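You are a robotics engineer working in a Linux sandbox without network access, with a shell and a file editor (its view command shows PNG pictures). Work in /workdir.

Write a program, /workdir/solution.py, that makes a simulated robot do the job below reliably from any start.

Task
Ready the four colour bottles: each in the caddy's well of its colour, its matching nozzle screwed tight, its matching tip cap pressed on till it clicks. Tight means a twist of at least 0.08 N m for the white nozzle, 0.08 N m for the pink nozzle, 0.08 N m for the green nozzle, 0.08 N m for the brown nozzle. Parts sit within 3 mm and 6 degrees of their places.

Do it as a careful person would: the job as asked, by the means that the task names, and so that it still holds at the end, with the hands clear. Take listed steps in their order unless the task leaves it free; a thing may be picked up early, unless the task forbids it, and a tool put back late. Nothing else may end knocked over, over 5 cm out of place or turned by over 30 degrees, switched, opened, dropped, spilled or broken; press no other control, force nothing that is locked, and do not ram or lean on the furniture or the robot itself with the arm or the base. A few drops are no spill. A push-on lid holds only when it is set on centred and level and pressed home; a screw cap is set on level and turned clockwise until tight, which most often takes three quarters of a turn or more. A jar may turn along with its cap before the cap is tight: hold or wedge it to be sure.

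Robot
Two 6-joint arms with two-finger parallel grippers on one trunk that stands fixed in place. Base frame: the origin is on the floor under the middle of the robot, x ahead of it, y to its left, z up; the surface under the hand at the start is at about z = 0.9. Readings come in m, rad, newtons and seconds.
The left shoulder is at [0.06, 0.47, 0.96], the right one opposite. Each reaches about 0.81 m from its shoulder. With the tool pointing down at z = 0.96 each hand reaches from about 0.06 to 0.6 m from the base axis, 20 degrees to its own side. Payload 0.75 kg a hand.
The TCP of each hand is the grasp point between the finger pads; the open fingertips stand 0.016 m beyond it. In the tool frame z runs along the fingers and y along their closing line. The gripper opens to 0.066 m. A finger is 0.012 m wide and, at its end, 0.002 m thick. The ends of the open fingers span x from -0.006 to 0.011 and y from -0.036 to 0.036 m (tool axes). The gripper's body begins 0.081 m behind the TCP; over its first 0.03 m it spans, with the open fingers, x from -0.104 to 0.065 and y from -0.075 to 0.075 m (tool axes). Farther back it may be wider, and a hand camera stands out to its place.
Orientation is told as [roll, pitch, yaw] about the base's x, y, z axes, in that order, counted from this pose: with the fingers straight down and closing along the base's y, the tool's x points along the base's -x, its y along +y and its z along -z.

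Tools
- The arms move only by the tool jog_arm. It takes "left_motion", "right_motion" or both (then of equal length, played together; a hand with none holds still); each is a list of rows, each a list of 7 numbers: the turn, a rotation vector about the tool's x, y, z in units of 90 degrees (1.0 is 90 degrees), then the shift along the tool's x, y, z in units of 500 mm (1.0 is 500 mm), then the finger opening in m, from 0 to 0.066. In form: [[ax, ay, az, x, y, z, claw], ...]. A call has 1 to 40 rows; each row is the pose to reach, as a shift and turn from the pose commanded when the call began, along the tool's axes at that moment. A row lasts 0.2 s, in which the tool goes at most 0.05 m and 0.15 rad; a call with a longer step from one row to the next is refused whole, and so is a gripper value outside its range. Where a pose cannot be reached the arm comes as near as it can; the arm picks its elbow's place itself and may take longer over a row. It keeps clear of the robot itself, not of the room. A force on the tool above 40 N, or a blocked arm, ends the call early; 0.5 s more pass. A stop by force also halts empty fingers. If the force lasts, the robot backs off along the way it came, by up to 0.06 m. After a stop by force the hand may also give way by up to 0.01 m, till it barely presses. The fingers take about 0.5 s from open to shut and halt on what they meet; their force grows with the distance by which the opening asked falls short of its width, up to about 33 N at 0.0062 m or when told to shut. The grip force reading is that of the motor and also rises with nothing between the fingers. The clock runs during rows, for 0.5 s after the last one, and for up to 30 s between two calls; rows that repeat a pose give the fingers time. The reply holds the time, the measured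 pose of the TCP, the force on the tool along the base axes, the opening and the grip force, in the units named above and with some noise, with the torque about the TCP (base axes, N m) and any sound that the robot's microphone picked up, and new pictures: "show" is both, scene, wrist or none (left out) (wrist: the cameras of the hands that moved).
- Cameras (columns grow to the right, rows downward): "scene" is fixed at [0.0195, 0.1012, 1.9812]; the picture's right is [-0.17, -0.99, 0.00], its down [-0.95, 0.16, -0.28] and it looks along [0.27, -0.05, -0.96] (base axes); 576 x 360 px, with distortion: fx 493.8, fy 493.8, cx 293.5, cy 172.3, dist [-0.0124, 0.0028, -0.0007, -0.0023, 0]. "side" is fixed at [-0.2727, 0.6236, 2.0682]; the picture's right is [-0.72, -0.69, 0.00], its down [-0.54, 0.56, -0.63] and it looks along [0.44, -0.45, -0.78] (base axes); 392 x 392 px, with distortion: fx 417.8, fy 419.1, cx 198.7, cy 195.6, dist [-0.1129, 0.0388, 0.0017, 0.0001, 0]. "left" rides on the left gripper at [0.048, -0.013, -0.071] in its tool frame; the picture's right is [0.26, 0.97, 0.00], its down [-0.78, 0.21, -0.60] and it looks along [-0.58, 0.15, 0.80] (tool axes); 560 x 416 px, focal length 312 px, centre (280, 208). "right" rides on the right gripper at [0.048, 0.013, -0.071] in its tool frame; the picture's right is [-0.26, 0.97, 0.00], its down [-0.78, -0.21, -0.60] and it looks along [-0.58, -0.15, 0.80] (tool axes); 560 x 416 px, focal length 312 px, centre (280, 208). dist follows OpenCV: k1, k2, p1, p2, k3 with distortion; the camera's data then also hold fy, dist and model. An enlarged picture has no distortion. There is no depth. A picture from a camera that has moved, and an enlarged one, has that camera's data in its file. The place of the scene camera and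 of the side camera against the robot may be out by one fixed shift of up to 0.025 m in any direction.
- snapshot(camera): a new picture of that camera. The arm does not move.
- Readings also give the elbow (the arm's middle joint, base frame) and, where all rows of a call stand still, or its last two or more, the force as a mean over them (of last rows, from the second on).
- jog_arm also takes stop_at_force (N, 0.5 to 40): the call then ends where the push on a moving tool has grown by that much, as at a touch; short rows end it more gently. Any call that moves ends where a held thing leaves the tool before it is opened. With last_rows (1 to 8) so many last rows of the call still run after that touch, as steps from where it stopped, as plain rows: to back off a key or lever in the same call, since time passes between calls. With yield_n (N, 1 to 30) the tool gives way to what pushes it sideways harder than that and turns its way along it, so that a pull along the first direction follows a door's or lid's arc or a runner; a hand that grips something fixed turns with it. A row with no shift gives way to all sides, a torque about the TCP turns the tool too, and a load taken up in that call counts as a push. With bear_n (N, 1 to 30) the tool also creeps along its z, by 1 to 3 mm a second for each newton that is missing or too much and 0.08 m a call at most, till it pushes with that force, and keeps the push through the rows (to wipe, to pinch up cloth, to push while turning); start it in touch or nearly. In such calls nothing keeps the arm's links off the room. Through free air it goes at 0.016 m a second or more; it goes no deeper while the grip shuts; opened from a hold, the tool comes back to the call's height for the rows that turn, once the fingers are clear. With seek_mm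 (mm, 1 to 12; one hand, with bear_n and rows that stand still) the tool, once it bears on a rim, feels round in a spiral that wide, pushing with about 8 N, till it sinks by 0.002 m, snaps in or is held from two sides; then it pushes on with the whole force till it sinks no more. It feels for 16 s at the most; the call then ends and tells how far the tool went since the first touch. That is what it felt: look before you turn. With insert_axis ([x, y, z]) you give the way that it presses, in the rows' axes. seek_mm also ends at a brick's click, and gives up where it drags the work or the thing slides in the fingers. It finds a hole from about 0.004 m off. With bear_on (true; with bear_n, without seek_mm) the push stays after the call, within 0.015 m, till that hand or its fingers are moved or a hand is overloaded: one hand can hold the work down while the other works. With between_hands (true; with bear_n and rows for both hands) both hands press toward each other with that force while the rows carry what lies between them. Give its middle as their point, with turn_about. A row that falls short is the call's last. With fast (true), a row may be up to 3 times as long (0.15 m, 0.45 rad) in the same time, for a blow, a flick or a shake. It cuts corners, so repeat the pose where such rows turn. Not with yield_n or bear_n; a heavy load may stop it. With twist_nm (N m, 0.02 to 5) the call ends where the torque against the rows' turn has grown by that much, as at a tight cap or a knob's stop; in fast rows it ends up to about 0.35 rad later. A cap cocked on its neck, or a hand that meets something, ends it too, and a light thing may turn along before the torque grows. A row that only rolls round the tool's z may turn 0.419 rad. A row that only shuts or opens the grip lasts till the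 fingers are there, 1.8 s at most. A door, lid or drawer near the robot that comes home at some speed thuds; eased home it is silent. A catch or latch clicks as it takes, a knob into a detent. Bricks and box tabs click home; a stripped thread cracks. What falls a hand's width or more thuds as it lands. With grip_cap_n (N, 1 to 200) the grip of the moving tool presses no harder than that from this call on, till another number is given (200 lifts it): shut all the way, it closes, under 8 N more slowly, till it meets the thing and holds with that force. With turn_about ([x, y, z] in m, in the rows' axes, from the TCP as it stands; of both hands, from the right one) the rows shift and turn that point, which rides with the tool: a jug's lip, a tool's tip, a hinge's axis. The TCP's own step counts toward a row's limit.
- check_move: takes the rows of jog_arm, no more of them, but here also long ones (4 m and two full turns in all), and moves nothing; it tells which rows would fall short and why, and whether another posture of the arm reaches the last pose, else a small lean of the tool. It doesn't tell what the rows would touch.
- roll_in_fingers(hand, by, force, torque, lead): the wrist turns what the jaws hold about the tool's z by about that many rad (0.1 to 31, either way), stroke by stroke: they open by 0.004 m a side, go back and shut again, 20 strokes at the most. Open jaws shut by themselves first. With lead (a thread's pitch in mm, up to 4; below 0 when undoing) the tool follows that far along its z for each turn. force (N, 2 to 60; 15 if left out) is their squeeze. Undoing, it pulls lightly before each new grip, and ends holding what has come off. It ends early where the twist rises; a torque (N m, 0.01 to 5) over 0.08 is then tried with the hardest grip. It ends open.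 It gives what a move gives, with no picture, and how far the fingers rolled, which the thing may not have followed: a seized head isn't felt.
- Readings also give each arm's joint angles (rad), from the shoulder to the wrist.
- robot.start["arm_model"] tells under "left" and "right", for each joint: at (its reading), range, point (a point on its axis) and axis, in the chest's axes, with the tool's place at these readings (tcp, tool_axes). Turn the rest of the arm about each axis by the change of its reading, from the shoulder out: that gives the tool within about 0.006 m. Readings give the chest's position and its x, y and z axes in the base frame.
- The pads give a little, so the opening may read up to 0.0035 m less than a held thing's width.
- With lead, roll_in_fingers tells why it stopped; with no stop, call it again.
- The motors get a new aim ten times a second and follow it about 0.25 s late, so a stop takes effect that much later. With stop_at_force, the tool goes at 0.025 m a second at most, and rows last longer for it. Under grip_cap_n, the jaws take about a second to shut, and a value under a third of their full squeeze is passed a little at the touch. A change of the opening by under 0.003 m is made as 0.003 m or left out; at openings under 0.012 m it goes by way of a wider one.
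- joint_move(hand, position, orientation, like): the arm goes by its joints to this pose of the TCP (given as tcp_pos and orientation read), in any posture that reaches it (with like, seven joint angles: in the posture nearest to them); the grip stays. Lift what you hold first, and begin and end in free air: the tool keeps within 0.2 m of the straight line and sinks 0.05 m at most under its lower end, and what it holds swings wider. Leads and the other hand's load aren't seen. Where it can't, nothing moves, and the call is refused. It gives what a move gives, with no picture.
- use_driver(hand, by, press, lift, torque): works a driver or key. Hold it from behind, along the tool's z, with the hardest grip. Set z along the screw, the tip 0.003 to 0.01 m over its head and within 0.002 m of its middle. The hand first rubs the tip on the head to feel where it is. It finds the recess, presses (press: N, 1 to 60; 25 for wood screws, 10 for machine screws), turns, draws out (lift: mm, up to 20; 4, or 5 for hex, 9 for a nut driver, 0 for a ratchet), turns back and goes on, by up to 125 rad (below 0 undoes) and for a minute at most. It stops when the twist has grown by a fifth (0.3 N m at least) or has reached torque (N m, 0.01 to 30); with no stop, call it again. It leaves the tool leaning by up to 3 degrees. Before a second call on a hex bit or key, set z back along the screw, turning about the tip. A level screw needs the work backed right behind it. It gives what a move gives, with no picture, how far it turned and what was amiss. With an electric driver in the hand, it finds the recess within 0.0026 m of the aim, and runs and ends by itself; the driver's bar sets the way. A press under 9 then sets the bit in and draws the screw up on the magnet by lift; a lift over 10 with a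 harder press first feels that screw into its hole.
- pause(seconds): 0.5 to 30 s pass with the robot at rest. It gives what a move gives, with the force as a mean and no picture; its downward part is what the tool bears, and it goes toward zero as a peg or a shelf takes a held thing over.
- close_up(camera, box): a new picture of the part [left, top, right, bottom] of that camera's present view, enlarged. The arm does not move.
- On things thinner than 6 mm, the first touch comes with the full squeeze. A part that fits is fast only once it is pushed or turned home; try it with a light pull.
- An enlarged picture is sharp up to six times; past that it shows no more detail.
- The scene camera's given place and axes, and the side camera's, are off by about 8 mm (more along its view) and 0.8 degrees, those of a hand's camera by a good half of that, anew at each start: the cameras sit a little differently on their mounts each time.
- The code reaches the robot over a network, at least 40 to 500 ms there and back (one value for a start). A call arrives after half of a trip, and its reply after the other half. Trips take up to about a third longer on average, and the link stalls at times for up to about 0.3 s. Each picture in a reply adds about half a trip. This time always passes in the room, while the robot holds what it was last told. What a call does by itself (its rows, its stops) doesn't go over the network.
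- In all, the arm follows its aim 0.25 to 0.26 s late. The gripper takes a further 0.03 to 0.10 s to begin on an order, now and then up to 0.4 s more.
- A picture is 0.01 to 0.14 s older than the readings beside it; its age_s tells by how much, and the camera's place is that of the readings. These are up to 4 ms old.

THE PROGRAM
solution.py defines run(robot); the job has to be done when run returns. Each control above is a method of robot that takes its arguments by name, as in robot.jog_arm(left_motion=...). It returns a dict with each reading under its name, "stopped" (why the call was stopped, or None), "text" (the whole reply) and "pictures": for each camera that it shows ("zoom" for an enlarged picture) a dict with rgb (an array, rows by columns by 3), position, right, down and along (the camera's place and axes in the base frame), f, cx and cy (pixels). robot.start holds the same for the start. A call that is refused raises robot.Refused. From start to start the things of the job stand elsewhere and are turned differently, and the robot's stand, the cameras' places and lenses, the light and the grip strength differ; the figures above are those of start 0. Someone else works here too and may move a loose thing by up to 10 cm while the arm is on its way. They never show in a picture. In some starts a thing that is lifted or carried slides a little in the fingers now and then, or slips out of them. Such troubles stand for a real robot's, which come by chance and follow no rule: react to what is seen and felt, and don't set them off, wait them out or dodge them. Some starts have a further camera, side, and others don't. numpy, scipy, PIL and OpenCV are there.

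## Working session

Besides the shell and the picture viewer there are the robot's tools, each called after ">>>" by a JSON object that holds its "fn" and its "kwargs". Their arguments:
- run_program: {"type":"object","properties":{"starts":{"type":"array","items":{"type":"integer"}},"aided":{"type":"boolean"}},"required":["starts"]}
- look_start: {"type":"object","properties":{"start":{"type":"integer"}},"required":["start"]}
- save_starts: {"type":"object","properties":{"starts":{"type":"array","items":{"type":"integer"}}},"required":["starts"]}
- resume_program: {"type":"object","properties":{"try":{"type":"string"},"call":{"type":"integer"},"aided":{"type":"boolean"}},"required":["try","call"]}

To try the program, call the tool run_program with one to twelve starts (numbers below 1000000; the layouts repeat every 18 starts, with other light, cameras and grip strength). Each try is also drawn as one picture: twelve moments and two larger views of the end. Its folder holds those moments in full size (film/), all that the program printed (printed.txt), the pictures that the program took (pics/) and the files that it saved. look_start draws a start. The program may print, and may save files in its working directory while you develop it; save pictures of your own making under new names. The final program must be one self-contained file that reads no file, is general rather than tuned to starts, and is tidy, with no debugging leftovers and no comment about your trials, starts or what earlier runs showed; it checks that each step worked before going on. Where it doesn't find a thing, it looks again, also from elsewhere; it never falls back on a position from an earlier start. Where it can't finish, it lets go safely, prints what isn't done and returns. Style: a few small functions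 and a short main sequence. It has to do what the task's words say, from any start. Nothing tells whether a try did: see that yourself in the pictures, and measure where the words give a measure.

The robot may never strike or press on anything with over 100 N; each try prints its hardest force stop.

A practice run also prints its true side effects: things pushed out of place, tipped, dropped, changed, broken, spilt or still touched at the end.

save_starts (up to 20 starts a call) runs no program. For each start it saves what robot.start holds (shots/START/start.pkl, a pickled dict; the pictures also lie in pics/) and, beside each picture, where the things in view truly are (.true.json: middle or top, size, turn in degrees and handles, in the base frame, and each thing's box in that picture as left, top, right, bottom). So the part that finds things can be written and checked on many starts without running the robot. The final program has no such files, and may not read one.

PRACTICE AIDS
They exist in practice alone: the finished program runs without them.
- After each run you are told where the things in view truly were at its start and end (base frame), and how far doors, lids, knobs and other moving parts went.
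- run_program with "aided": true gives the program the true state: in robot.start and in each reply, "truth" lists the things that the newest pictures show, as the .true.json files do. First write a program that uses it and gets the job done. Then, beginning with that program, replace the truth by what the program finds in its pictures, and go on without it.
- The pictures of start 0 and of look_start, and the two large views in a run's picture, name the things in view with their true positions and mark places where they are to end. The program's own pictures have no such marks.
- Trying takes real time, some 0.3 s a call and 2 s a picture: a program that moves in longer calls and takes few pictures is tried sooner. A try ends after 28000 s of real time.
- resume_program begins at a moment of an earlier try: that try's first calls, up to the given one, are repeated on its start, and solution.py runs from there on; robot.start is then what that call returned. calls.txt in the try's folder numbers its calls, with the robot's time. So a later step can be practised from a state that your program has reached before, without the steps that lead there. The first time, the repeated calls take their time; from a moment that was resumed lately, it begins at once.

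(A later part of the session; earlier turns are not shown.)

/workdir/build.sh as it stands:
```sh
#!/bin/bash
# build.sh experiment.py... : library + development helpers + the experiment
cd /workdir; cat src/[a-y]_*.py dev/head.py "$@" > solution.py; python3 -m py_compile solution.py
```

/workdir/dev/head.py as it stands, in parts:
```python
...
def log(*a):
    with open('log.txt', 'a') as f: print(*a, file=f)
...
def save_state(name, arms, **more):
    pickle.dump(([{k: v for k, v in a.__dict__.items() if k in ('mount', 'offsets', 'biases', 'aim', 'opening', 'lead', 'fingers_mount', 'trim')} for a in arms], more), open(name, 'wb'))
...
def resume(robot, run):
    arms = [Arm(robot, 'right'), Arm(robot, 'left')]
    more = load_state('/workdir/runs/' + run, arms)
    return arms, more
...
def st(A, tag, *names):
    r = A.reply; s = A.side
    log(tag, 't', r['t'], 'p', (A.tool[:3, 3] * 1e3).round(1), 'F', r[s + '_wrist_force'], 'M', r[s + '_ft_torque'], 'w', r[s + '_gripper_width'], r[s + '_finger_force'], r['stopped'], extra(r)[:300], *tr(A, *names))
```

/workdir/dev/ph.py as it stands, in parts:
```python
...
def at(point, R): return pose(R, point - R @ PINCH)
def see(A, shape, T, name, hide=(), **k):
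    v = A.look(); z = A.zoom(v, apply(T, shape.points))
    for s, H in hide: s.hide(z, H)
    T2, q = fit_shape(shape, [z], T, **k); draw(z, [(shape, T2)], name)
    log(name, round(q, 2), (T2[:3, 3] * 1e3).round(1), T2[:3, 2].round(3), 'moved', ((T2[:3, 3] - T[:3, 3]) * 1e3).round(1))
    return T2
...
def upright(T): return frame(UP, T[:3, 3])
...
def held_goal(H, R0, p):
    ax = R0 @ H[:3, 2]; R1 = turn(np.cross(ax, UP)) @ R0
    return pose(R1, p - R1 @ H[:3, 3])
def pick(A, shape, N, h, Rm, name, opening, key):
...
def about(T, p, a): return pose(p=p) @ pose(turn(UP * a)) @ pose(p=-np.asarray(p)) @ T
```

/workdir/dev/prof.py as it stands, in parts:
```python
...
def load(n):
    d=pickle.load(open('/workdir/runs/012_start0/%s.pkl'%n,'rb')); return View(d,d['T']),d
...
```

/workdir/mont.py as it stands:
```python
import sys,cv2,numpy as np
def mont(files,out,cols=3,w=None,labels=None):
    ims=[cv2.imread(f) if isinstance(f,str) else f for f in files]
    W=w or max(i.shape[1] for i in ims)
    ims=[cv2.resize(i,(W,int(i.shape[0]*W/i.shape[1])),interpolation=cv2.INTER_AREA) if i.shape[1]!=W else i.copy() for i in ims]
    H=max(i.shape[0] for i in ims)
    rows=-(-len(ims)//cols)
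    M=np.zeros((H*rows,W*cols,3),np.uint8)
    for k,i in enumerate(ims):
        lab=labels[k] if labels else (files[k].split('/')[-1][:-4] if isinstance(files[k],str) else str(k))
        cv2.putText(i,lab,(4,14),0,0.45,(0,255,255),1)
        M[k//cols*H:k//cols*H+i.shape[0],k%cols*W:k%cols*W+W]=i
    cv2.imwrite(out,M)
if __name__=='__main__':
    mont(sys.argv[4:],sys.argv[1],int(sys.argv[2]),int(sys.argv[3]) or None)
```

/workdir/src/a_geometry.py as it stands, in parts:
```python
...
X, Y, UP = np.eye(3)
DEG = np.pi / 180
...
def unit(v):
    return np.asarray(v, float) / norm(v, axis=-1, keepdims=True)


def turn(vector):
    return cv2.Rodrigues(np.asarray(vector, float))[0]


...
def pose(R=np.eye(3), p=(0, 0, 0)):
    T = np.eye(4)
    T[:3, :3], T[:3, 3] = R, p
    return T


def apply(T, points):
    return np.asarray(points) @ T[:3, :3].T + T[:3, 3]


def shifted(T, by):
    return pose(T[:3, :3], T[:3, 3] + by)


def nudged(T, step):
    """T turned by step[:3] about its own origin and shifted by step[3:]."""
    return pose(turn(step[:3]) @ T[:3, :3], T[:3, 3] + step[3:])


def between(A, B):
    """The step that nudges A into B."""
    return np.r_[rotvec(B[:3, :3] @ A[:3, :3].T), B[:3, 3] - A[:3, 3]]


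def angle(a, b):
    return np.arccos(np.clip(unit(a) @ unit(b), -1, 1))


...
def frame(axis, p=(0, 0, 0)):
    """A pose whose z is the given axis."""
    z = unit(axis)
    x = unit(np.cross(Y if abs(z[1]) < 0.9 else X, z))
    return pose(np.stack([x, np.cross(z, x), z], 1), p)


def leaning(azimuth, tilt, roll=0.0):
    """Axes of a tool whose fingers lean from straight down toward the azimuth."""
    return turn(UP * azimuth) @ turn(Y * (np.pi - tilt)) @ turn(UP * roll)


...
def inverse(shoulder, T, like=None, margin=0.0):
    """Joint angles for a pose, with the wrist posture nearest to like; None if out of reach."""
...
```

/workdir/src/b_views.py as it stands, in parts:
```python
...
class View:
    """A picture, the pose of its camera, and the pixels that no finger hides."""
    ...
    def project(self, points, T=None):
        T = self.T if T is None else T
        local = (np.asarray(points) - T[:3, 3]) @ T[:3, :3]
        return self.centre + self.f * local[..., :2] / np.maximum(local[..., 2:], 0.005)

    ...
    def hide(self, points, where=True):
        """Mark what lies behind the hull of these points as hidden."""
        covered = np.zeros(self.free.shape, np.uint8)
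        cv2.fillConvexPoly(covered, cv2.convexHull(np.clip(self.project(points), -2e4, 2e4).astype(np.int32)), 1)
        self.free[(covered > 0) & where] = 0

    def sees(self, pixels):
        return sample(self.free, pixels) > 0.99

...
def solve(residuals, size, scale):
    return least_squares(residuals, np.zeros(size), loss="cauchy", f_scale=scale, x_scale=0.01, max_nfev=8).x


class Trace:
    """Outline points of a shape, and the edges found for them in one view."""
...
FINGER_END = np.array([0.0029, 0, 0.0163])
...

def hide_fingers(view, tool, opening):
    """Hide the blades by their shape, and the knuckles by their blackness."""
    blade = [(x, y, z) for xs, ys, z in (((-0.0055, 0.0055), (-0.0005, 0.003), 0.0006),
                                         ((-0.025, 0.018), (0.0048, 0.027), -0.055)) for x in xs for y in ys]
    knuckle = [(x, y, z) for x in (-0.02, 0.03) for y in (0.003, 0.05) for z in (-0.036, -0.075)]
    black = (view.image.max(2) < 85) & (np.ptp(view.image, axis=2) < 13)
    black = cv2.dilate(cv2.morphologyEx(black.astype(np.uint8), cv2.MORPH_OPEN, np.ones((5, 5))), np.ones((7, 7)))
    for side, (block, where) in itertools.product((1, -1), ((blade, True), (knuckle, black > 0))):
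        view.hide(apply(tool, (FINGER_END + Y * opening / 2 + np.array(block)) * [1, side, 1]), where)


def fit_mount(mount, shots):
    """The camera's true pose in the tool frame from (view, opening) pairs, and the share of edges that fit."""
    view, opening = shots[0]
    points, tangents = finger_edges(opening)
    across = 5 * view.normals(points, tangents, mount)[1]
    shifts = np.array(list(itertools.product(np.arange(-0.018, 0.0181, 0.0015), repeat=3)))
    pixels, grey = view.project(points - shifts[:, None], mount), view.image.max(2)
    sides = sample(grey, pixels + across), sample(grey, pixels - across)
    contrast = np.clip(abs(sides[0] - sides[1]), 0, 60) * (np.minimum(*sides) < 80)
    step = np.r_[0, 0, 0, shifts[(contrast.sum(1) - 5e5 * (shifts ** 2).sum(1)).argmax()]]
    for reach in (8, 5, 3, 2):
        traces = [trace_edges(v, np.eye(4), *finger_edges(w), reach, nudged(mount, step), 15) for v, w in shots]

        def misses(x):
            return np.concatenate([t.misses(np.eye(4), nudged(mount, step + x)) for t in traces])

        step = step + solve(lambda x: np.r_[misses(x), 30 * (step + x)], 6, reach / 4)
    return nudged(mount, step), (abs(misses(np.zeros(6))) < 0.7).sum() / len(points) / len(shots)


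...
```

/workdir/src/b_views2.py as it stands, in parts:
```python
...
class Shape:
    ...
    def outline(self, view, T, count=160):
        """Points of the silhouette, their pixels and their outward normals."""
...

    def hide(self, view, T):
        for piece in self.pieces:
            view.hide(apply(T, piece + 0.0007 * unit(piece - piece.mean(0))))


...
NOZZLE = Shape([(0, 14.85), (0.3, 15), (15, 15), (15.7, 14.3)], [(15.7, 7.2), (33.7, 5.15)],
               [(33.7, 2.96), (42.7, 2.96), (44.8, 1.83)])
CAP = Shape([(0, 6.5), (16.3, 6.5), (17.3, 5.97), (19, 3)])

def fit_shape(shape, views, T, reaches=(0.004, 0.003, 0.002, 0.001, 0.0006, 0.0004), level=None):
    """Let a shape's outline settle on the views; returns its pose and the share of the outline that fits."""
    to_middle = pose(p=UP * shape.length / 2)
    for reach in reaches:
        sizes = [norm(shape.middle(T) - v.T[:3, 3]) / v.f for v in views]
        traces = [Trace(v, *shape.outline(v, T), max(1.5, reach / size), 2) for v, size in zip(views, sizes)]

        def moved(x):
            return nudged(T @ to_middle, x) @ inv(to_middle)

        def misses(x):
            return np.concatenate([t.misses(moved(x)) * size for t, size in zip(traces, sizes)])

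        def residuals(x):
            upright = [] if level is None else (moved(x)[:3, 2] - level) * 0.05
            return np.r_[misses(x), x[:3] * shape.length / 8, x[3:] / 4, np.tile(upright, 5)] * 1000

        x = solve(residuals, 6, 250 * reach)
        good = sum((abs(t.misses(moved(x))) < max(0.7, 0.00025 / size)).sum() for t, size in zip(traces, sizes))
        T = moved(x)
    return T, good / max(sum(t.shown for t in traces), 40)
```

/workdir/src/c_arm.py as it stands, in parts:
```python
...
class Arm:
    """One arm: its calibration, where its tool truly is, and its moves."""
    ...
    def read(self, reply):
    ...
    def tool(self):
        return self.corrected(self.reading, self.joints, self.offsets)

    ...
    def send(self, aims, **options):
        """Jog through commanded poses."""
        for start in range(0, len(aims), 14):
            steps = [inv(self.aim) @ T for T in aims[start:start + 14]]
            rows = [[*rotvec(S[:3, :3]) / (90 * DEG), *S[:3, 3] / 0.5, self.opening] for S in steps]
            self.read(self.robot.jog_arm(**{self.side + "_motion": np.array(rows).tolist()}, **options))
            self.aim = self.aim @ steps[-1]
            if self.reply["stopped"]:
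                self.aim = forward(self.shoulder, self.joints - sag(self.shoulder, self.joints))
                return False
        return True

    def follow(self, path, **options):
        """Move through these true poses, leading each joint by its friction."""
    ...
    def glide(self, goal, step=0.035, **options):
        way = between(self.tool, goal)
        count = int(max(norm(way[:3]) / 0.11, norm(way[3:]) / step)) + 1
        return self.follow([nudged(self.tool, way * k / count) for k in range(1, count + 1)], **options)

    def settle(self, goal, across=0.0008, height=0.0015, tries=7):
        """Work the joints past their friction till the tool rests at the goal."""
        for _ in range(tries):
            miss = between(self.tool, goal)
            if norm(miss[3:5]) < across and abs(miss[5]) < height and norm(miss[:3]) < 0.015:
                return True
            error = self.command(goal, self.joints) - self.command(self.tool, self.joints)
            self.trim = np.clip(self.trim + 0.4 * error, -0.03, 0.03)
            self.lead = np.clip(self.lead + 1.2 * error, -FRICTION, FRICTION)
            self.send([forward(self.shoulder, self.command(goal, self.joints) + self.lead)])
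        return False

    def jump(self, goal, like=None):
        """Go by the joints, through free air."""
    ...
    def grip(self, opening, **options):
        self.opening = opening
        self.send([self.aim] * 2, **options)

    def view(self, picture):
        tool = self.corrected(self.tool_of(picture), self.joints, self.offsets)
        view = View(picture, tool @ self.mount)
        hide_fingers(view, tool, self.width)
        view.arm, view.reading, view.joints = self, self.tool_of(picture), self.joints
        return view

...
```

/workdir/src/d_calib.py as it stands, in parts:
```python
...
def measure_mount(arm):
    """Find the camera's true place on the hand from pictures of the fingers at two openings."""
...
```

```bash
cd /workdir; cat > dev/e9.py <<'E'
D = []
def rec(A): D.append((inverse(A.shoulder, A.aim, A.joints), inverse(A.shoulder, A.reading, A.joints), A.force, np.array(A.reply[A.side + '_ft_torque'])))
def run(robot):
    (R, L), S = resume(robot, '016_start0/state.pkl')
    off = S['off']
    R.opening = 0.; R.jump(R.tool)
    N = upright(see(R, NOZZLE, R.tool @ S['H'], 'n')); R.grip(.04)
    T0 = at(apply(N, UP * .0105), leaning(130 * DEG, 0))
    R.glide(T0); R.settle(T0); R.grip(0.)
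    d = -.022 * UP + .006 * S['caddy'][:3, 0]
    R.glide(shifted(T0, d), step=.005)
    for k in range(1, 10): R.follow([shifted(about(T0, N[:3, 3], -(k - 1 + min(j, 3) / 3) * 10 * DEG), d) for j in (1, 2, 3, 4, 5)]); rec(R)
    R.glide(about(T0, N[:3, 3], -90 * DEG)); R.grip(.04, show='wrist'); st(R, 'tight', 'brown no', 'brown sq')
    R.glide(shifted(R.tool, UP * .01))
    N = see(R, NOZZLE, N, 'n')
    R.glide(shifted(R.tool, UP * .06))
    save_state('state0.pkl', [R, L], **S, N=N); log(R.reply['t'])
    Rm = leaning(20 * DEG, 0)
    H = pick(R, CAP, frame(UP, off + [.315, -.31, .908]), .011, Rm, 'cap', .03, 'brown tip')
    Rm = leaning(60 * DEG, 0)
    G = lambda h: held_goal(H, Rm, apply(N, UP * h))
    R.glide(shifted(G(.06), [-.02, -.05, 0])); R.glide(G(.05)); R.settle(G(.05))
    H = inv(R.tool) @ see(R, CAP, R.tool @ H, 'cap over')
    N = see(R, NOZZLE, N, 'n', hide=[(CAP, R.tool @ H)])
    R.settle(G(.048))
    save_state('state1.pkl', [R, L], **S, N=N, HC=H); log(R.reply['t'])
    for h in np.arange(.044, -.012, -.004):
        R.follow([G(h)] * 3, show='wrist'); st(R, 'down %.3f' % h, 'brown tip'); rec(R)
    see(R, CAP, R.tool @ H, 'cap on')
    R.glide(R.tool); R.grip(.03); R.glide(shifted(R.tool, UP * .03), show='wrist'); st(R, 'end', 'brown')
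    pickle.dump(D, open('D.pkl', 'wb'))
    save_state('state.pkl', [R, L], **S, N=N)
E
./build.sh dev/ph.py dev/e9.py
```

```text
(no output)
```

>>> {"fn": "resume_program", "kwargs": {"try": "017_start0", "call": 171, "aided": true}}

```text
start 0: the program crashed; ended at 272 s after 51 calls; force stops 0; side effects: brown tip is still touched; picture: runs/021_start0/film.png
truly, at the start (base frame, m): colour caddy middle [0.389, -0.008, 0.921], turned -96.0 degrees; white squeeze bottle middle [0.4, 0.24, 0.967], turned -100.0 degrees; pink squeeze bottle middle [0.31, 0.24, 0.967], turned -92.0 degrees; green squeeze bottle middle [0.33, 0.321, 0.967], turned -7.0 degrees; brown squeeze bottle middle [0.4, 0.33, 0.967], turned -76.0 degrees; white nozzle middle [0.395, -0.31, 0.93], turned -90.0 degrees; pink nozzle middle [0.247, -0.298, 0.911], turned -168.0 degrees; green nozzle middle [0.324, -0.461, 0.915], turned 114.0 degrees; brown nozzle middle [0.387, -0.26, 0.93], turned -90.0 degrees; white tip cap middle [0.343, -0.282, 0.914], turned -55.0 degrees; pink tip cap middle [0.265, -0.093, 0.906], turned 117.0 degrees; green tip cap middle [0.478, -0.271, 0.906], turned 74.0 degrees; brown tip cap middle [0.315, -0.31, 0.917], turned -90.0 degrees; nozzle board middle [0.355, -0.285, 0.907], turned -90.0 degrees; digital scale tare button middle [0.544, 0.48, 0.919], slid to -0.0 (shut 0.0, open 0.002); bottle board middle [0.355, 0.285, 0.904], turned -90.0 degrees
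truly, at the end (base frame, m): colour caddy middle [0.389, -0.008, 0.921], turned -96.0 degrees; white squeeze bottle middle [0.4, 0.24, 0.967], turned -100.0 degrees; pink squeeze bottle middle [0.31, 0.24, 0.967], turned -92.0 degrees; green squeeze bottle middle [0.33, 0.321, 0.967], turned -7.0 degrees; brown squeeze bottle middle [0.385, -0.11, 0.971], turned 170.0 degrees; white nozzle middle [0.394, -0.311, 0.93], turned -90.0 degrees; pink nozzle middle [0.247, -0.298, 0.911], turned -168.0 degrees; green nozzle middle [0.324, -0.461, 0.915], turned 114.0 degrees; brown nozzle middle [0.385, -0.11, 1.041], turned 117.0 degrees; white tip cap middle [0.342, -0.284, 0.915], turned -137.0 degrees; pink tip cap middle [0.265, -0.093, 0.906], turned 117.0 degrees; brown tip cap middle [0.384, -0.111, 1.078], turned -50.0 degrees; colour bottle leaflet middle [0.585, 0.013, 1.033], turned -89.0 degrees; nozzle board middle [0.354, -0.286, 0.907], turned -90.0 degrees; bottle board middle [0.355, 0.285, 0.904], turned -90.0 degrees; digital scale tare button middle [0.544, 0.48, 0.919], slid to -0.0 (shut 0.0, open 0.002)
truly, parts that move: digital scale tare button slides from 0 (shut) to 2 (open) mm: -0 at the start, -0 to -0 on the way, -0 at the end
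Traceback (most recent call last):
  File "solution.py", line 751, in run
    R.settle(G(.048))
    ~~~~~~~~^^^^^^^^^
  File "solution.py", line 505, in settle
    self.send([forward(self.shoulder, self.command(goal, self.joints) + self.lead)])
    ~~~~~~~~~^^^^^^^^^^^^^^^^^^^^^^^^^^^^^^^^^^^^^^^^^^^^^^^^^^^^^^^^^^^^^^^^^^^^^^^
  File "solution.py", line 475, in send
    self.read(self.robot.jog_arm(**{self.side + "_motion": np.array(rows).tolist()}, **options))
              ~~~~~~~~~~~~~~~~~~^^^^^^^^^^^^^^^^^^^^^^^^^^^^^^^^^^^^^^^^^^^^^^^^^^^^^^^^^^^^^^^
Refused: row 1 steps farther than a row can; nothing moved
```

```bash
cd /workdir; d=$(ls -d runs/* | tail -1); echo $d; cat $d/log.txt; tail -1 $d/calls.txt; python3 mont.py v/m.png 5 320 $d/d0*.jpg
```

```text
runs/021_start0
n 0.99 [ 390.2 -114.  1019.1] [-0.014 -0.008  1.   ] moved [-0.8  0.5 -1.7]
tight t 245.7 p [ 393.8 -111.  1035.8] F [3.2, 3.1, 1.7] M [-0.03, 0.02, 0.0] w 0.0404 0.0 None  ('brown squeeze bottle', [0.385, -0.11, 0.971], 170.0, 0) ('brown nozzle', [0.385, -0.11, 1.041], 117.0, 0)
n 1.0 [ 389.6 -113.7 1018.5] [-0.003  0.001  1.   ] moved [-0.6  0.3 -0.7]
248.4
cap 1.0 [ 320.  -313.1  907.6] [0. 0. 1.] moved [-0.5 -0.3 -0.4]
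cap at 1.0 [ 319.3 -313.3  908.1] [0.003 0.005 1.   ] moved [-0.7 -0.2  0.6]
grip t 262.2 p [ 322.8 -312.6  926.1] F [0.2, -0.6, 1.4] M [0.03, 0.02, -0.02] w 0.0118 33.0 None  ('brown tip cap', [0.315, -0.31, 0.918], -90.0, 1)
cap gripped 0.99 [ 319.9 -313.8  907.9] [ 0.009 -0.005  1.   ] moved [ 0.6 -0.5 -0.2]
lift t 265.4 p [ 323.4 -312.2 1058.4] F [-0.4, 0.1, -0.6] M [0.02, 0.0, -0.02] w 0.0118 33.1 None  ('brown tip cap', [0.316, -0.31, 1.05], -90.0, 1)
cap lifted 0.77 [ 319.2 -312.8 1041.5] [ 0.139 -0.08   0.987] moved [-1.   0.7  1.2]
cap over 0.91 [ 389.5 -114.4 1069.4] [-0.168 -0.049  0.984] moved [ 0.3 -0.1  0.8]
n 0.99 [ 389.8 -113.6 1018.8] [-0.042 -0.022  0.999] moved [0.2 0.1 0.3]
221 271.4 s close_up
```

View /workdir/v/m.png

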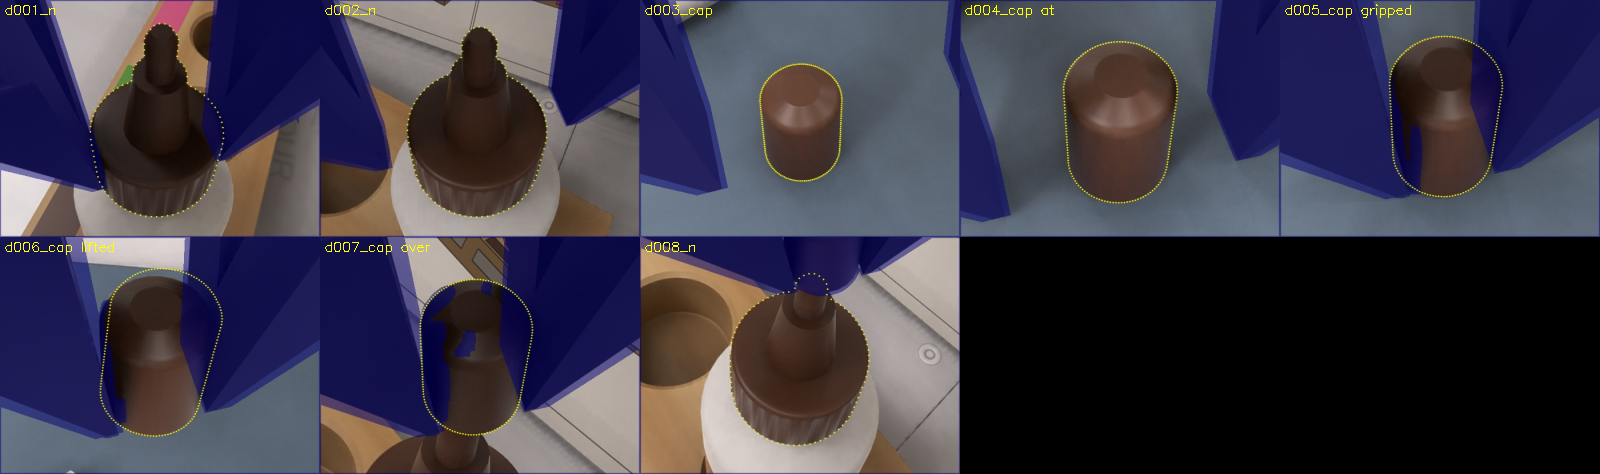

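```bash
cd /workdir; ls runs/005_start*/ runs/005_start*/pics | head -60; sed -n 1,40p runs/005_start0/solution.py | tail -25
```

```text
runs/005_start0/:
calls.txt
film
film.png
log.pkl
pics
printed.txt
solution.py

runs/005_start0/pics:
000_left.json
000_left.png
000_right.json
000_right.png
000_scene.json
000_scene.png
000_side.json
000_side.png
002_right.json
002_right.png
003_zoom.json
003_zoom.png
004_right.json
004_right.png
006_zoom.json
006_zoom.png
007_right.json
007_right.png
008_zoom.json
008_zoom.png
009_right.json
009_right.png
010_zoom.json
010_zoom.png
013_left.json
013_left.png
014_zoom.json
014_zoom.png
015_left.json
015_left.png
016_zoom.json
016_zoom.png
017_left.json
017_left.png
019_zoom.json
019_zoom.png
020_left.json
020_left.png
021_zoom.json
021_zoom.png
029_left.json
029_left.png
031_left.json
031_left.png
033_left.json
033_left.png
import sys; sys.path.insert(0,'/workdir/dev')
from base import *
def run(robot):
    L=[]; A=Arm(robot,'right',L); B=Arm(robot,'left',L)
    V=[]
    for X,sg in ((A,1),(B,-1)):
        X.jm([0.30,-0.55*sg,1.08],ori(0,0))
        for w in (0.066,0.05,0.035,0.02):
            r=X.go(claw=w,hold=3,show='wrist'); V.append((X.side,X.w,r['pictures'][X.side]))
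            r=robot.close_up(camera=X.side,box=[160,100,420,293]); V.append((X.side,X.w,r['pictures']['zoom']))
    pickle.dump(V,open('log.pkl','wb'))
    if robot.start['left_tcp_pos'][1]<.4: return
    B.jm([0.30,0.2,1.2],ori(0,0),); B.go(claw=.066)
    A.go(claw=.045)
    A.jm([0.30,-0.03,1.2],ori(60,80))
    for k,(p,R) in enumerate([([.3,.12,1.22],ori(-90,60)),([.25,.13,1.3],ori(-70,30)),([.22,.13,1.2],ori(-60,60))]):
        try: B.jm(p,R); robot.snapshot(camera='left')
        except robot.Refused as e: print(e)
```

```bash
cd /workdir; cat > dev/e10.py <<'E'
def run(robot):
    V = []
    for side in ('right', 'left'):
        A = Arm(robot, side)
        A.jump(pose(leaning(0, 125 * DEG), [.42, -.47 * A.sign, 1.5]))
        log(measure_mount(A), between(A.listed_mount, A.mount) * 1e3)
        for w in (.066, .056, .046, .037, .029, .022, .016, .012, 0.):
            A.grip(w, show='wrist'); p = A.reply['pictures'][side]
            V.append((side, A.width, A.mount, dict(rgb=p['rgb'], f=p['f'], cx=p['cx'], cy=p['cy'])))
    pickle.dump(V, open('V.pkl', 'wb'))
E
./build.sh dev/e10.py
```

```text
(no output)
```

>>> {"fn": "run_program", "kwargs": {"starts": [0,21,42], "aided": true}}

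```text
start 0: the program ran to its end; ended at 37 s after 24 calls; force stops 0; side effects: none; picture: runs/022_start0/film.png
truly, at the start (base frame, m): colour caddy middle [0.389, -0.008, 0.921], turned -96.0 degrees; white squeeze bottle middle [0.4, 0.24, 0.967], turned -100.0 degrees; pink squeeze bottle middle [0.31, 0.24, 0.967], turned -92.0 degrees; green squeeze bottle middle [0.33, 0.321, 0.967], turned -7.0 degrees; brown squeeze bottle middle [0.4, 0.33, 0.967], turned -76.0 degrees; white nozzle middle [0.395, -0.31, 0.93], turned -90.0 degrees; pink nozzle middle [0.247, -0.298, 0.911], turned -168.0 degrees; green nozzle middle [0.324, -0.461, 0.915], turned 114.0 degrees; brown nozzle middle [0.387, -0.26, 0.93], turned -90.0 degrees; white tip cap middle [0.343, -0.282, 0.914], turned -55.0 degrees; pink tip cap middle [0.265, -0.093, 0.906], turned 117.0 degrees; green tip cap middle [0.478, -0.271, 0.906], turned 74.0 degrees; brown tip cap middle [0.315, -0.31, 0.917], turned -90.0 degrees; nozzle board middle [0.355, -0.285, 0.907], turned -90.0 degrees; digital scale tare button middle [0.544, 0.48, 0.919], slid to -0.0 (shut 0.0, open 0.002); bottle board middle [0.355, 0.285, 0.904], turned -90.0 degrees
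truly, at the end (base frame, m): colour caddy middle [0.389, -0.008, 0.921], turned -96.0 degrees; white squeeze bottle middle [0.4, 0.24, 0.967], turned -100.0 degrees; pink squeeze bottle middle [0.31, 0.24, 0.967], turned -92.0 degrees; green squeeze bottle middle [0.33, 0.321, 0.967], turned -7.0 degrees; brown squeeze bottle middle [0.4, 0.33, 0.967], turned -76.0 degrees; white nozzle middle [0.395, -0.31, 0.93], turned -90.0 degrees; pink nozzle middle [0.247, -0.298, 0.911], turned -168.0 degrees; green nozzle middle [0.324, -0.461, 0.915], turned 114.0 degrees; brown nozzle middle [0.387, -0.26, 0.93], turned -90.0 degrees; white tip cap middle [0.343, -0.282, 0.914], turned -55.0 degrees; pink tip cap middle [0.265, -0.093, 0.906], turned 117.0 degrees; green tip cap middle [0.478, -0.271, 0.906], turned 74.0 degrees; brown tip cap middle [0.315, -0.31, 0.917], turned -90.0 degrees
truly, parts that move: digital scale tare button slides from 0 (shut) to 2 (open) mm: -0 at the start, -0 to -0 on the way, -0 at the end

start 21: the program ran to its end; ended at 36 s after 24 calls; force stops 0; side effects: none; picture: runs/022_start21/film.png
truly, at the start (base frame, m): colour caddy middle [0.408, -0.085, 0.921], turned -93.0 degrees; white squeeze bottle middle [0.4, 0.14, 0.967], turned -100.0 degrees; pink squeeze bottle middle [0.31, 0.14, 0.967], turned -92.0 degrees; green squeeze bottle middle [0.31, 0.23, 0.967], turned -84.0 degrees; brown squeeze bottle middle [0.4, 0.23, 0.967], turned -76.0 degrees; white nozzle middle [0.384, -0.42, 0.93], turned -89.0 degrees; pink nozzle middle [0.487, -0.391, 0.915], turned -178.0 degrees; green nozzle middle [0.286, -0.179, 0.915], turned -122.0 degrees; brown nozzle middle [0.376, -0.37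, 0.93], turned -89.0 degrees; white tip cap middle [0.336, -0.366, 0.914], turned 92.0 degrees; pink tip cap middle [0.298, -0.106, 0.906], turned 144.0 degrees; green tip cap middle [0.42, -0.616, 0.906], turned -5.0 degrees; brown tip cap middle [0.332, -0.429, 0.914], turned 33.0 degrees; nozzle board middle [0.344, -0.395, 0.907], turned -89.0 degrees; digital scale tare button middle [0.544, 0.38, 0.919], slid to -0.0 (shut 0.0, open 0.002); nozzle cap middle [0.554, -0.632, 1.061], turned -70.0 degrees
truly, at the end (base frame, m): colour caddy middle [0.408, -0.085, 0.921], turned -93.0 degrees; white squeeze bottle middle [0.4, 0.14, 0.967], turned -100.0 degrees; pink squeeze bottle middle [0.31, 0.14, 0.967], turned -92.0 degrees; green squeeze bottle middle [0.31, 0.23, 0.967], turned -84.0 degrees; brown squeeze bottle middle [0.4, 0.23, 0.967], turned -76.0 degrees; white nozzle middle [0.384, -0.42, 0.93], turned -89.0 degrees; pink nozzle middle [0.487, -0.391, 0.915], turned -178.0 degrees; green nozzle middle [0.286, -0.179, 0.915], turned -122.0 degrees; brown nozzle middle [0.376, -0.37, 0.93], turned -89.0 degrees; white tip cap middle [0.336, -0.366, 0.914], turned 92.0 degrees; pink tip cap middle [0.298, -0.106, 0.906], turned 144.0 degrees; green tip cap middle [0.42, -0.616, 0.906], turned -5.0 degrees; brown tip cap middle [0.332, -0.429, 0.914], turned 33.0 degrees
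truly, parts that move: digital scale tare button slides from 0 (shut) to 2 (open) mm: -0 at the start, -0 to -0 on the way, -0 at the end

start 42: the program ran to its end; ended at 44 s after 24 calls; force stops 0; side effects: none; picture: runs/022_start42/film.png
truly, at the start (base frame, m): colour caddy middle [0.47, -0.023, 0.921], turned -92.0 degrees; white squeeze bottle middle [0.5, 0.19, 0.967], turned -100.0 degrees; pink squeeze bottle middle [0.41, 0.19, 0.967], turned -92.0 degrees; green squeeze bottle middle [0.41, 0.28, 0.967], turned -84.0 degrees; brown squeeze bottle middle [0.5, 0.28, 0.967], turned -76.0 degrees; white nozzle middle [0.495, -0.36, 0.93], turned -90.0 degrees; pink nozzle middle [0.388, -0.246, 0.923], turned -17.0 degrees; green nozzle middle [0.53, -0.232, 0.923], turned 56.0 degrees; brown nozzle middle [0.487, -0.31, 0.93], turned -90.0 degrees; white tip cap middle [0.451, -0.327, 0.914], turned 115.0 degrees; pink tip cap middle [0.371, -0.154, 0.906], turned 105.0 degrees; green tip cap middle [0.347, -0.352, 0.906], turned -34.0 degrees; brown tip cap middle [0.429, -0.366, 0.914], turned 102.0 degrees; nozzle board middle [0.455, -0.335, 0.907], turned -90.0 degrees; digital scale tare button middle [0.644, 0.43, 0.919], slid to -0.0 (shut 0.0, open 0.002); bottle board middle [0.455, 0.235, 0.904], turned -90.0 degrees
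truly, at the end (base frame, m): colour caddy middle [0.47, -0.023, 0.921], turned -92.0 degrees; white squeeze bottle middle [0.5, 0.19, 0.967], turned -100.0 degrees; pink squeeze bottle middle [0.41, 0.19, 0.967], turned -92.0 degrees; green squeeze bottle middle [0.41, 0.28, 0.967], turned -84.0 degrees; brown squeeze bottle middle [0.5, 0.28, 0.967], turned -76.0 degrees; white nozzle middle [0.495, -0.36, 0.93], turned -90.0 degrees; pink nozzle middle [0.388, -0.246, 0.923], turned -17.0 degrees; green nozzle middle [0.53, -0.232, 0.923], turned 56.0 degrees; brown nozzle middle [0.487, -0.31, 0.93], turned -90.0 degrees; white tip cap middle [0.451, -0.327, 0.914], turned 115.0 degrees; pink tip cap middle [0.371, -0.154, 0.906], turned 105.0 degrees; green tip cap middle [0.347, -0.352, 0.906], turned -34.0 degrees; brown tip cap middle [0.429, -0.366, 0.914], turned 102.0 degrees
truly, parts that move: digital scale tare button slides from 0 (shut) to 2 (open) mm: -0 at the start, -0 to -0 on the way, -0 at the end
```

```bash
cd /workdir; cat runs/022*/log.txt; python3 - <<'E'
import pickle,glob,cv2,numpy as np
from mont import mont
I=[]
for d in sorted(glob.glob('runs/022*')):
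    V=pickle.load(open(d+'/V.pkl','rb'))
    for k in (0,4,7,16):
        im=(255*(V[k][3]['rgb']/255.)**.55).astype(np.uint8); n='v/g_%s_%d.png'%(d[-2:],k); cv2.imwrite(n,im[...,::-1]); I.append(n)
mont(I,'v/m.png',4,420)
E
```

```text
True [ 3.961  10.191   0.0449  3.4905  2.6239 -3.9954]
True [  4.2089 -10.4441   0.452   -7.4117   1.3119   7.949 ]
True [-3.6023 -4.7057 -1.1656 -6.5591  5.0349  6.1247]
True [-6.2025 -2.1369 -1.0734  4.1961  0.4135 -2.1186]
True [-1.3907 -1.8513 -6.0321  4.3977  6.0399  0.2721]
True [ -3.4964 -10.4256  -9.9718  -2.5273   2.257    5.7   ]
```

View /workdir/v/m.png

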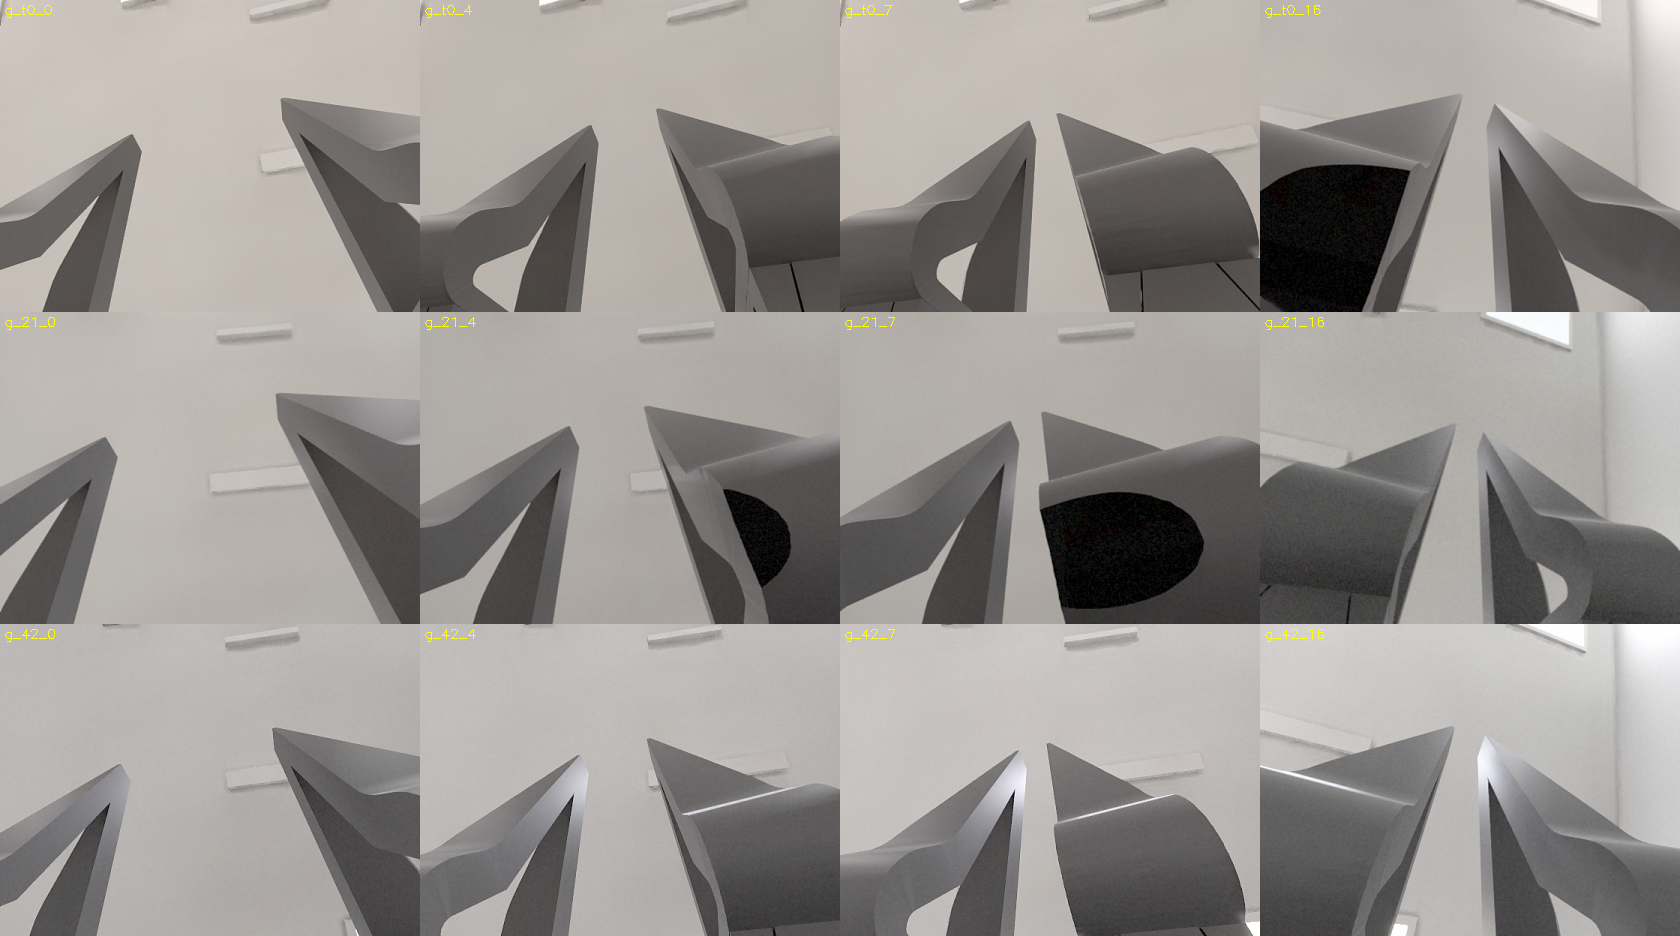

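```bash
cd /workdir; cat > dev/fing.py <<'E'
import sys; sys.path.insert(0,'/workdir')
exec(open('/workdir/src/a_geometry.py').read()); exec(open('/workdir/src/b_views.py').read())
import pickle,glob
from mont import mont
from scipy.optimize import minimize
S=[]
for d in sorted(glob.glob('runs/022*')):
    for k,(side,w,M,p) in enumerate(pickle.load(open(d+'/V.pkl','rb'))):
        v=View(p,M); g=v.image.mean(2); m=(g<0.78*np.median(g[:100])).astype(np.uint8); m[:70]=0
        m=cv2.morphologyEx(m,cv2.MORPH_OPEN,np.ones((3,3)))
        S.append((v,w,m>0,p))
def model(p):
    blade=[(x,y,z) for xs,ys,z in (((-4.9,4.9),(0,2.3),0),((-4.9-.3494*90,4.9+.2103*40),(0,0),0)) for x in xs for y in ys][:4]
    blade+=[(-4.9-.3494*75,.097*75,-75),(-4.9-.3494*75,p[0],-75),(4.9+.2103*p[1],.097*p[1]+p[2],-p[1]),(4.9+.2103*p[1],2.3+.4236*p[1],-p[1])]
    kn=[(p[3]+p[5]*np.cos(a),y,p[4]+p[5]*np.sin(a)) for a in np.arange(12)*30*DEG for y in (p[6],p[7])]
    kn+=[(x,y,p[10]) for x in (p[8],p[9]) for y in (p[11],p[7])]
    return [np.array(b)*1e-3 for b in (blade,kn)]
def mask(v,w,B):
    v.free[:]=1
    for s in (1,-1):
        for b in B: v.hide((FINGER_END+Y*w/2+b)*[1,s,1])
    return v.free<1
def loss(p):
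    B=model(p); t=0
    for v,w,m,_ in S[::2]:
        k=mask(v,w,B); wt=np.ones(416); wt[300:]=.3
        t+=((m&~k).sum(1)*3+(k&~m).sum(1))@wt
    return t/1e3
p=np.array([20,45,0,20,-65,12,7,30,-10,25,-85,8.])
best=loss(p); rng=np.random.default_rng(0)
for it in range(3500):
    q=p+rng.normal(size=len(p))*(rng.random(len(p))<.3)*rng.choice([.3,1,4]); l=loss(q)
    if l<best: best,p=l,q
print(best,p.round(1).tolist()); I=[]
for k in (0,4,7,16,18,22,25,34,36,40,43,52):
    v,w,m,pp=S[k]; im=(255*(pp['rgb']/255.)**.55).astype(np.uint8)[...,::-1].copy()
    c,_=cv2.findContours(mask(v,w,model(p)).astype(np.uint8),cv2.RETR_LIST,cv2.CHAIN_APPROX_NONE); cv2.drawContours(im,c,-1,(0,0,255),1)
    cv2.imwrite('v/g%d.png'%k,im); I.append('v/g%d.png'%k)
mont(I,'v/m.png',4,380)
E
time python3 dev/fing.py
```

```text
123.449 [11.5, 52.9, -0.3, 18.0, -64.7, 6.7, 7.7, 25.7, -7.5, 24.9, -95.8, 9.1]
real	3m1.136s
user	2m58.053s
sys	0m0.439s
```

View /workdir/v/m.png

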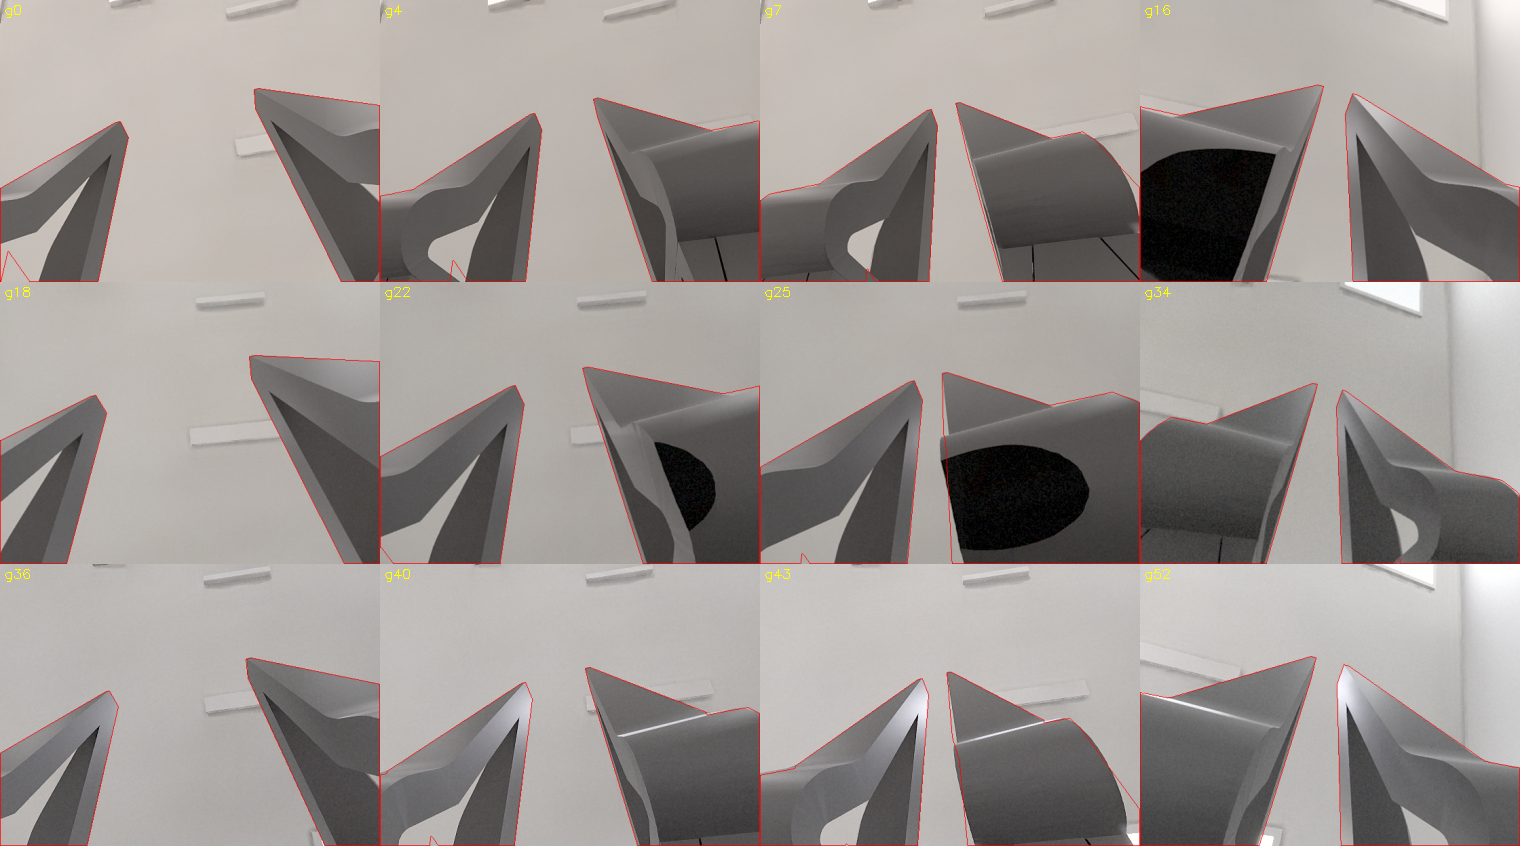

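```bash
cd /workdir; python3 - <<'E'
s=open('src/b_views.py').read()
i=s.index('def hide_fingers'); j=s.index('def fit_mount')
s=s[:i]+'''BLADE = np.array([(-4.9, 0, 0), (4.9, 0, 0), (-4.9, 2.3, 0), (4.9, 2.3, 0),
                  (-31, 7.3, -75), (-31, 11.5, -75), (16, 4.8, -53), (16, 24.7, -53)]) / 1000
KNUCKLE = np.array([(18 + 6.7 * np.cos(a), y, -64.7 + 6.7 * np.sin(a)) for a in np.arange(7) * 30 * DEG
                    for y in (7.7, 25.7)] + [(x, y, -96) for x in (-20, 25) for y in (9, 25.7)]) / 1000


def finger(block, opening, side):
    return (FINGER_END + Y * opening / 2 + block) * [1, side, 1]


def hide_fingers(view, tool, opening):
    for side, block in itertools.product((1, -1), (BLADE, KNUCKLE)):
        view.hide(apply(tool, finger(block, opening, side)))


'''+s[j:]
i=s.index('    def hide(self'); j=s.index('    def sees')
s=s[:i]+'''    def hide(self, points):
        """Mark what lies behind the hull of these points as hidden."""
        hull = cv2.convexHull(np.clip(self.project(points), -2e4, 2e4).astype(np.int32))
        cv2.fillConvexPoly(self.free, hull, 0)
        cv2.polylines(self.free, [hull], True, 0, int(3 + self.f / 200))

'''+s[j:]
open('src/b_views.py','w').write(s)
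s=open('src/b_views2.py').read()
s=s.replace("view.hide(apply(T, piece + 0.0007 * unit(piece - piece.mean(0))))","view.hide(apply(T, piece))")
i=s.index('def fit_shape')
s=s[:i]+'''STANDING = (0.004, 0.004, 0.004, 0.01, 0.01, 0.005)
LYING = (0.2, 0.2, 0.4, 0.01, 0.01, 0.005)
GRIPPED = (0.01, 0.1, 0.01, 0.002, 0.0003, 0.002)


def fit_shape(shape, views, T, slack, axes=np.eye(3), reaches=(0.004, 0.003, 0.002, 0.001, 0.0006, 0.0004)):
    """Let a shape's outline settle on the views; returns its pose and the share of the outline that fits.

    Slack tells how far it may turn about and shift along the given axes.
    """
    middle, step = pose(p=shape.middle(T)), np.zeros(6)

    def moved(x):
        return middle @ pose(turn(axes @ (step + x)[:3]), axes @ (step + x)[3:]) @ inv(middle) @ T

    for reach in reaches:
        now = moved(0)
        sizes = [norm(shape.middle(now) - v.T[:3, 3]) / v.f for v in views]
        traces = [Trace(v, *shape.outline(v, now), max(1.5, reach / size), 2) for v, size in zip(views, sizes)]
        x = np.zeros(6)
        for _ in range(3):
            misses = np.array([np.concatenate([t.misses(P) * size for t, size in zip(traces, sizes)])
                               for P in map(moved, x + np.eye(7, 6, -1) * 1e-5)])
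            slopes, noise = (misses[1:] - misses[0]) / 1e-5, reach / 4
            weighted = slopes / (noise ** 2 + misses[0] ** 2) / 4
            x -= np.linalg.solve(weighted @ slopes.T + np.diag(np.power(slack, -2.0)),
                                 weighted @ misses[0] + (step + x) / np.square(slack))
        step += x
    good = sum((abs(t.misses(moved(0))) < max(0.7, 0.00025 / size)).sum() for t, size in zip(traces, sizes))
    return moved(0), good / max(sum(t.shown for t in traces), 30)
'''
open('src/b_views2.py','w').write(s)
s=open('src/c_arm.py').read()
s=s.replace('''        """Jog through commanded poses."""
''','''        """Jog through commanded poses."""
        aims = [T for A, B in zip([self.aim] + aims, aims) for T in line(A, B, 0.045, 0.14)]
''')
i=s.index('        way = between(self.tool, goal)\n        count'); j=s.index('    def settle')
s=s[:i]+"        return self.follow(line(self.tool, goal, step, 0.11), **options)\n\n"+s[j:]
open('src/c_arm.py','w').write(s)
s=open('src/a_geometry.py').read()
s=s.replace('''def angle(''','''def line(A, B, step, arc):
    """Poses from A (left out) to B, no farther apart than this step and arc."""
    way = between(A, B)
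    count = int(max(norm(way[:3]) / arc, norm(way[3:]) / step)) + 1
    return [nudged(A, way * k / count) for k in range(1, count + 1)]


def angle(''')
open('src/a_geometry.py','w').write(s)
s=open('dev/ph.py').read()
s=s.replace("T2, q = fit_shape(shape, [z], T, **k)","T2, q = fit_shape(shape, [z], T, *((GRIPPED, A.tool[:3, :3]) if 'lifted' in name or 'over' in name else (STANDING,) if 'level' in k and k['level'][2] > .99 else (LYING,)))")
open('dev/ph.py','w').write(s)
s=open('dev/e9.py').read()
s=s.replace("N = see(R, NOZZLE, N, 'n', hide=[(CAP, R.tool @ H)])","N = see(R, NOZZLE, N, 'n', hide=[(CAP, R.tool @ H)], level=UP)")
open('dev/e9.py','w').write(s)
E
./build.sh dev/ph.py dev/e9.py
```

```text
(no output)
```

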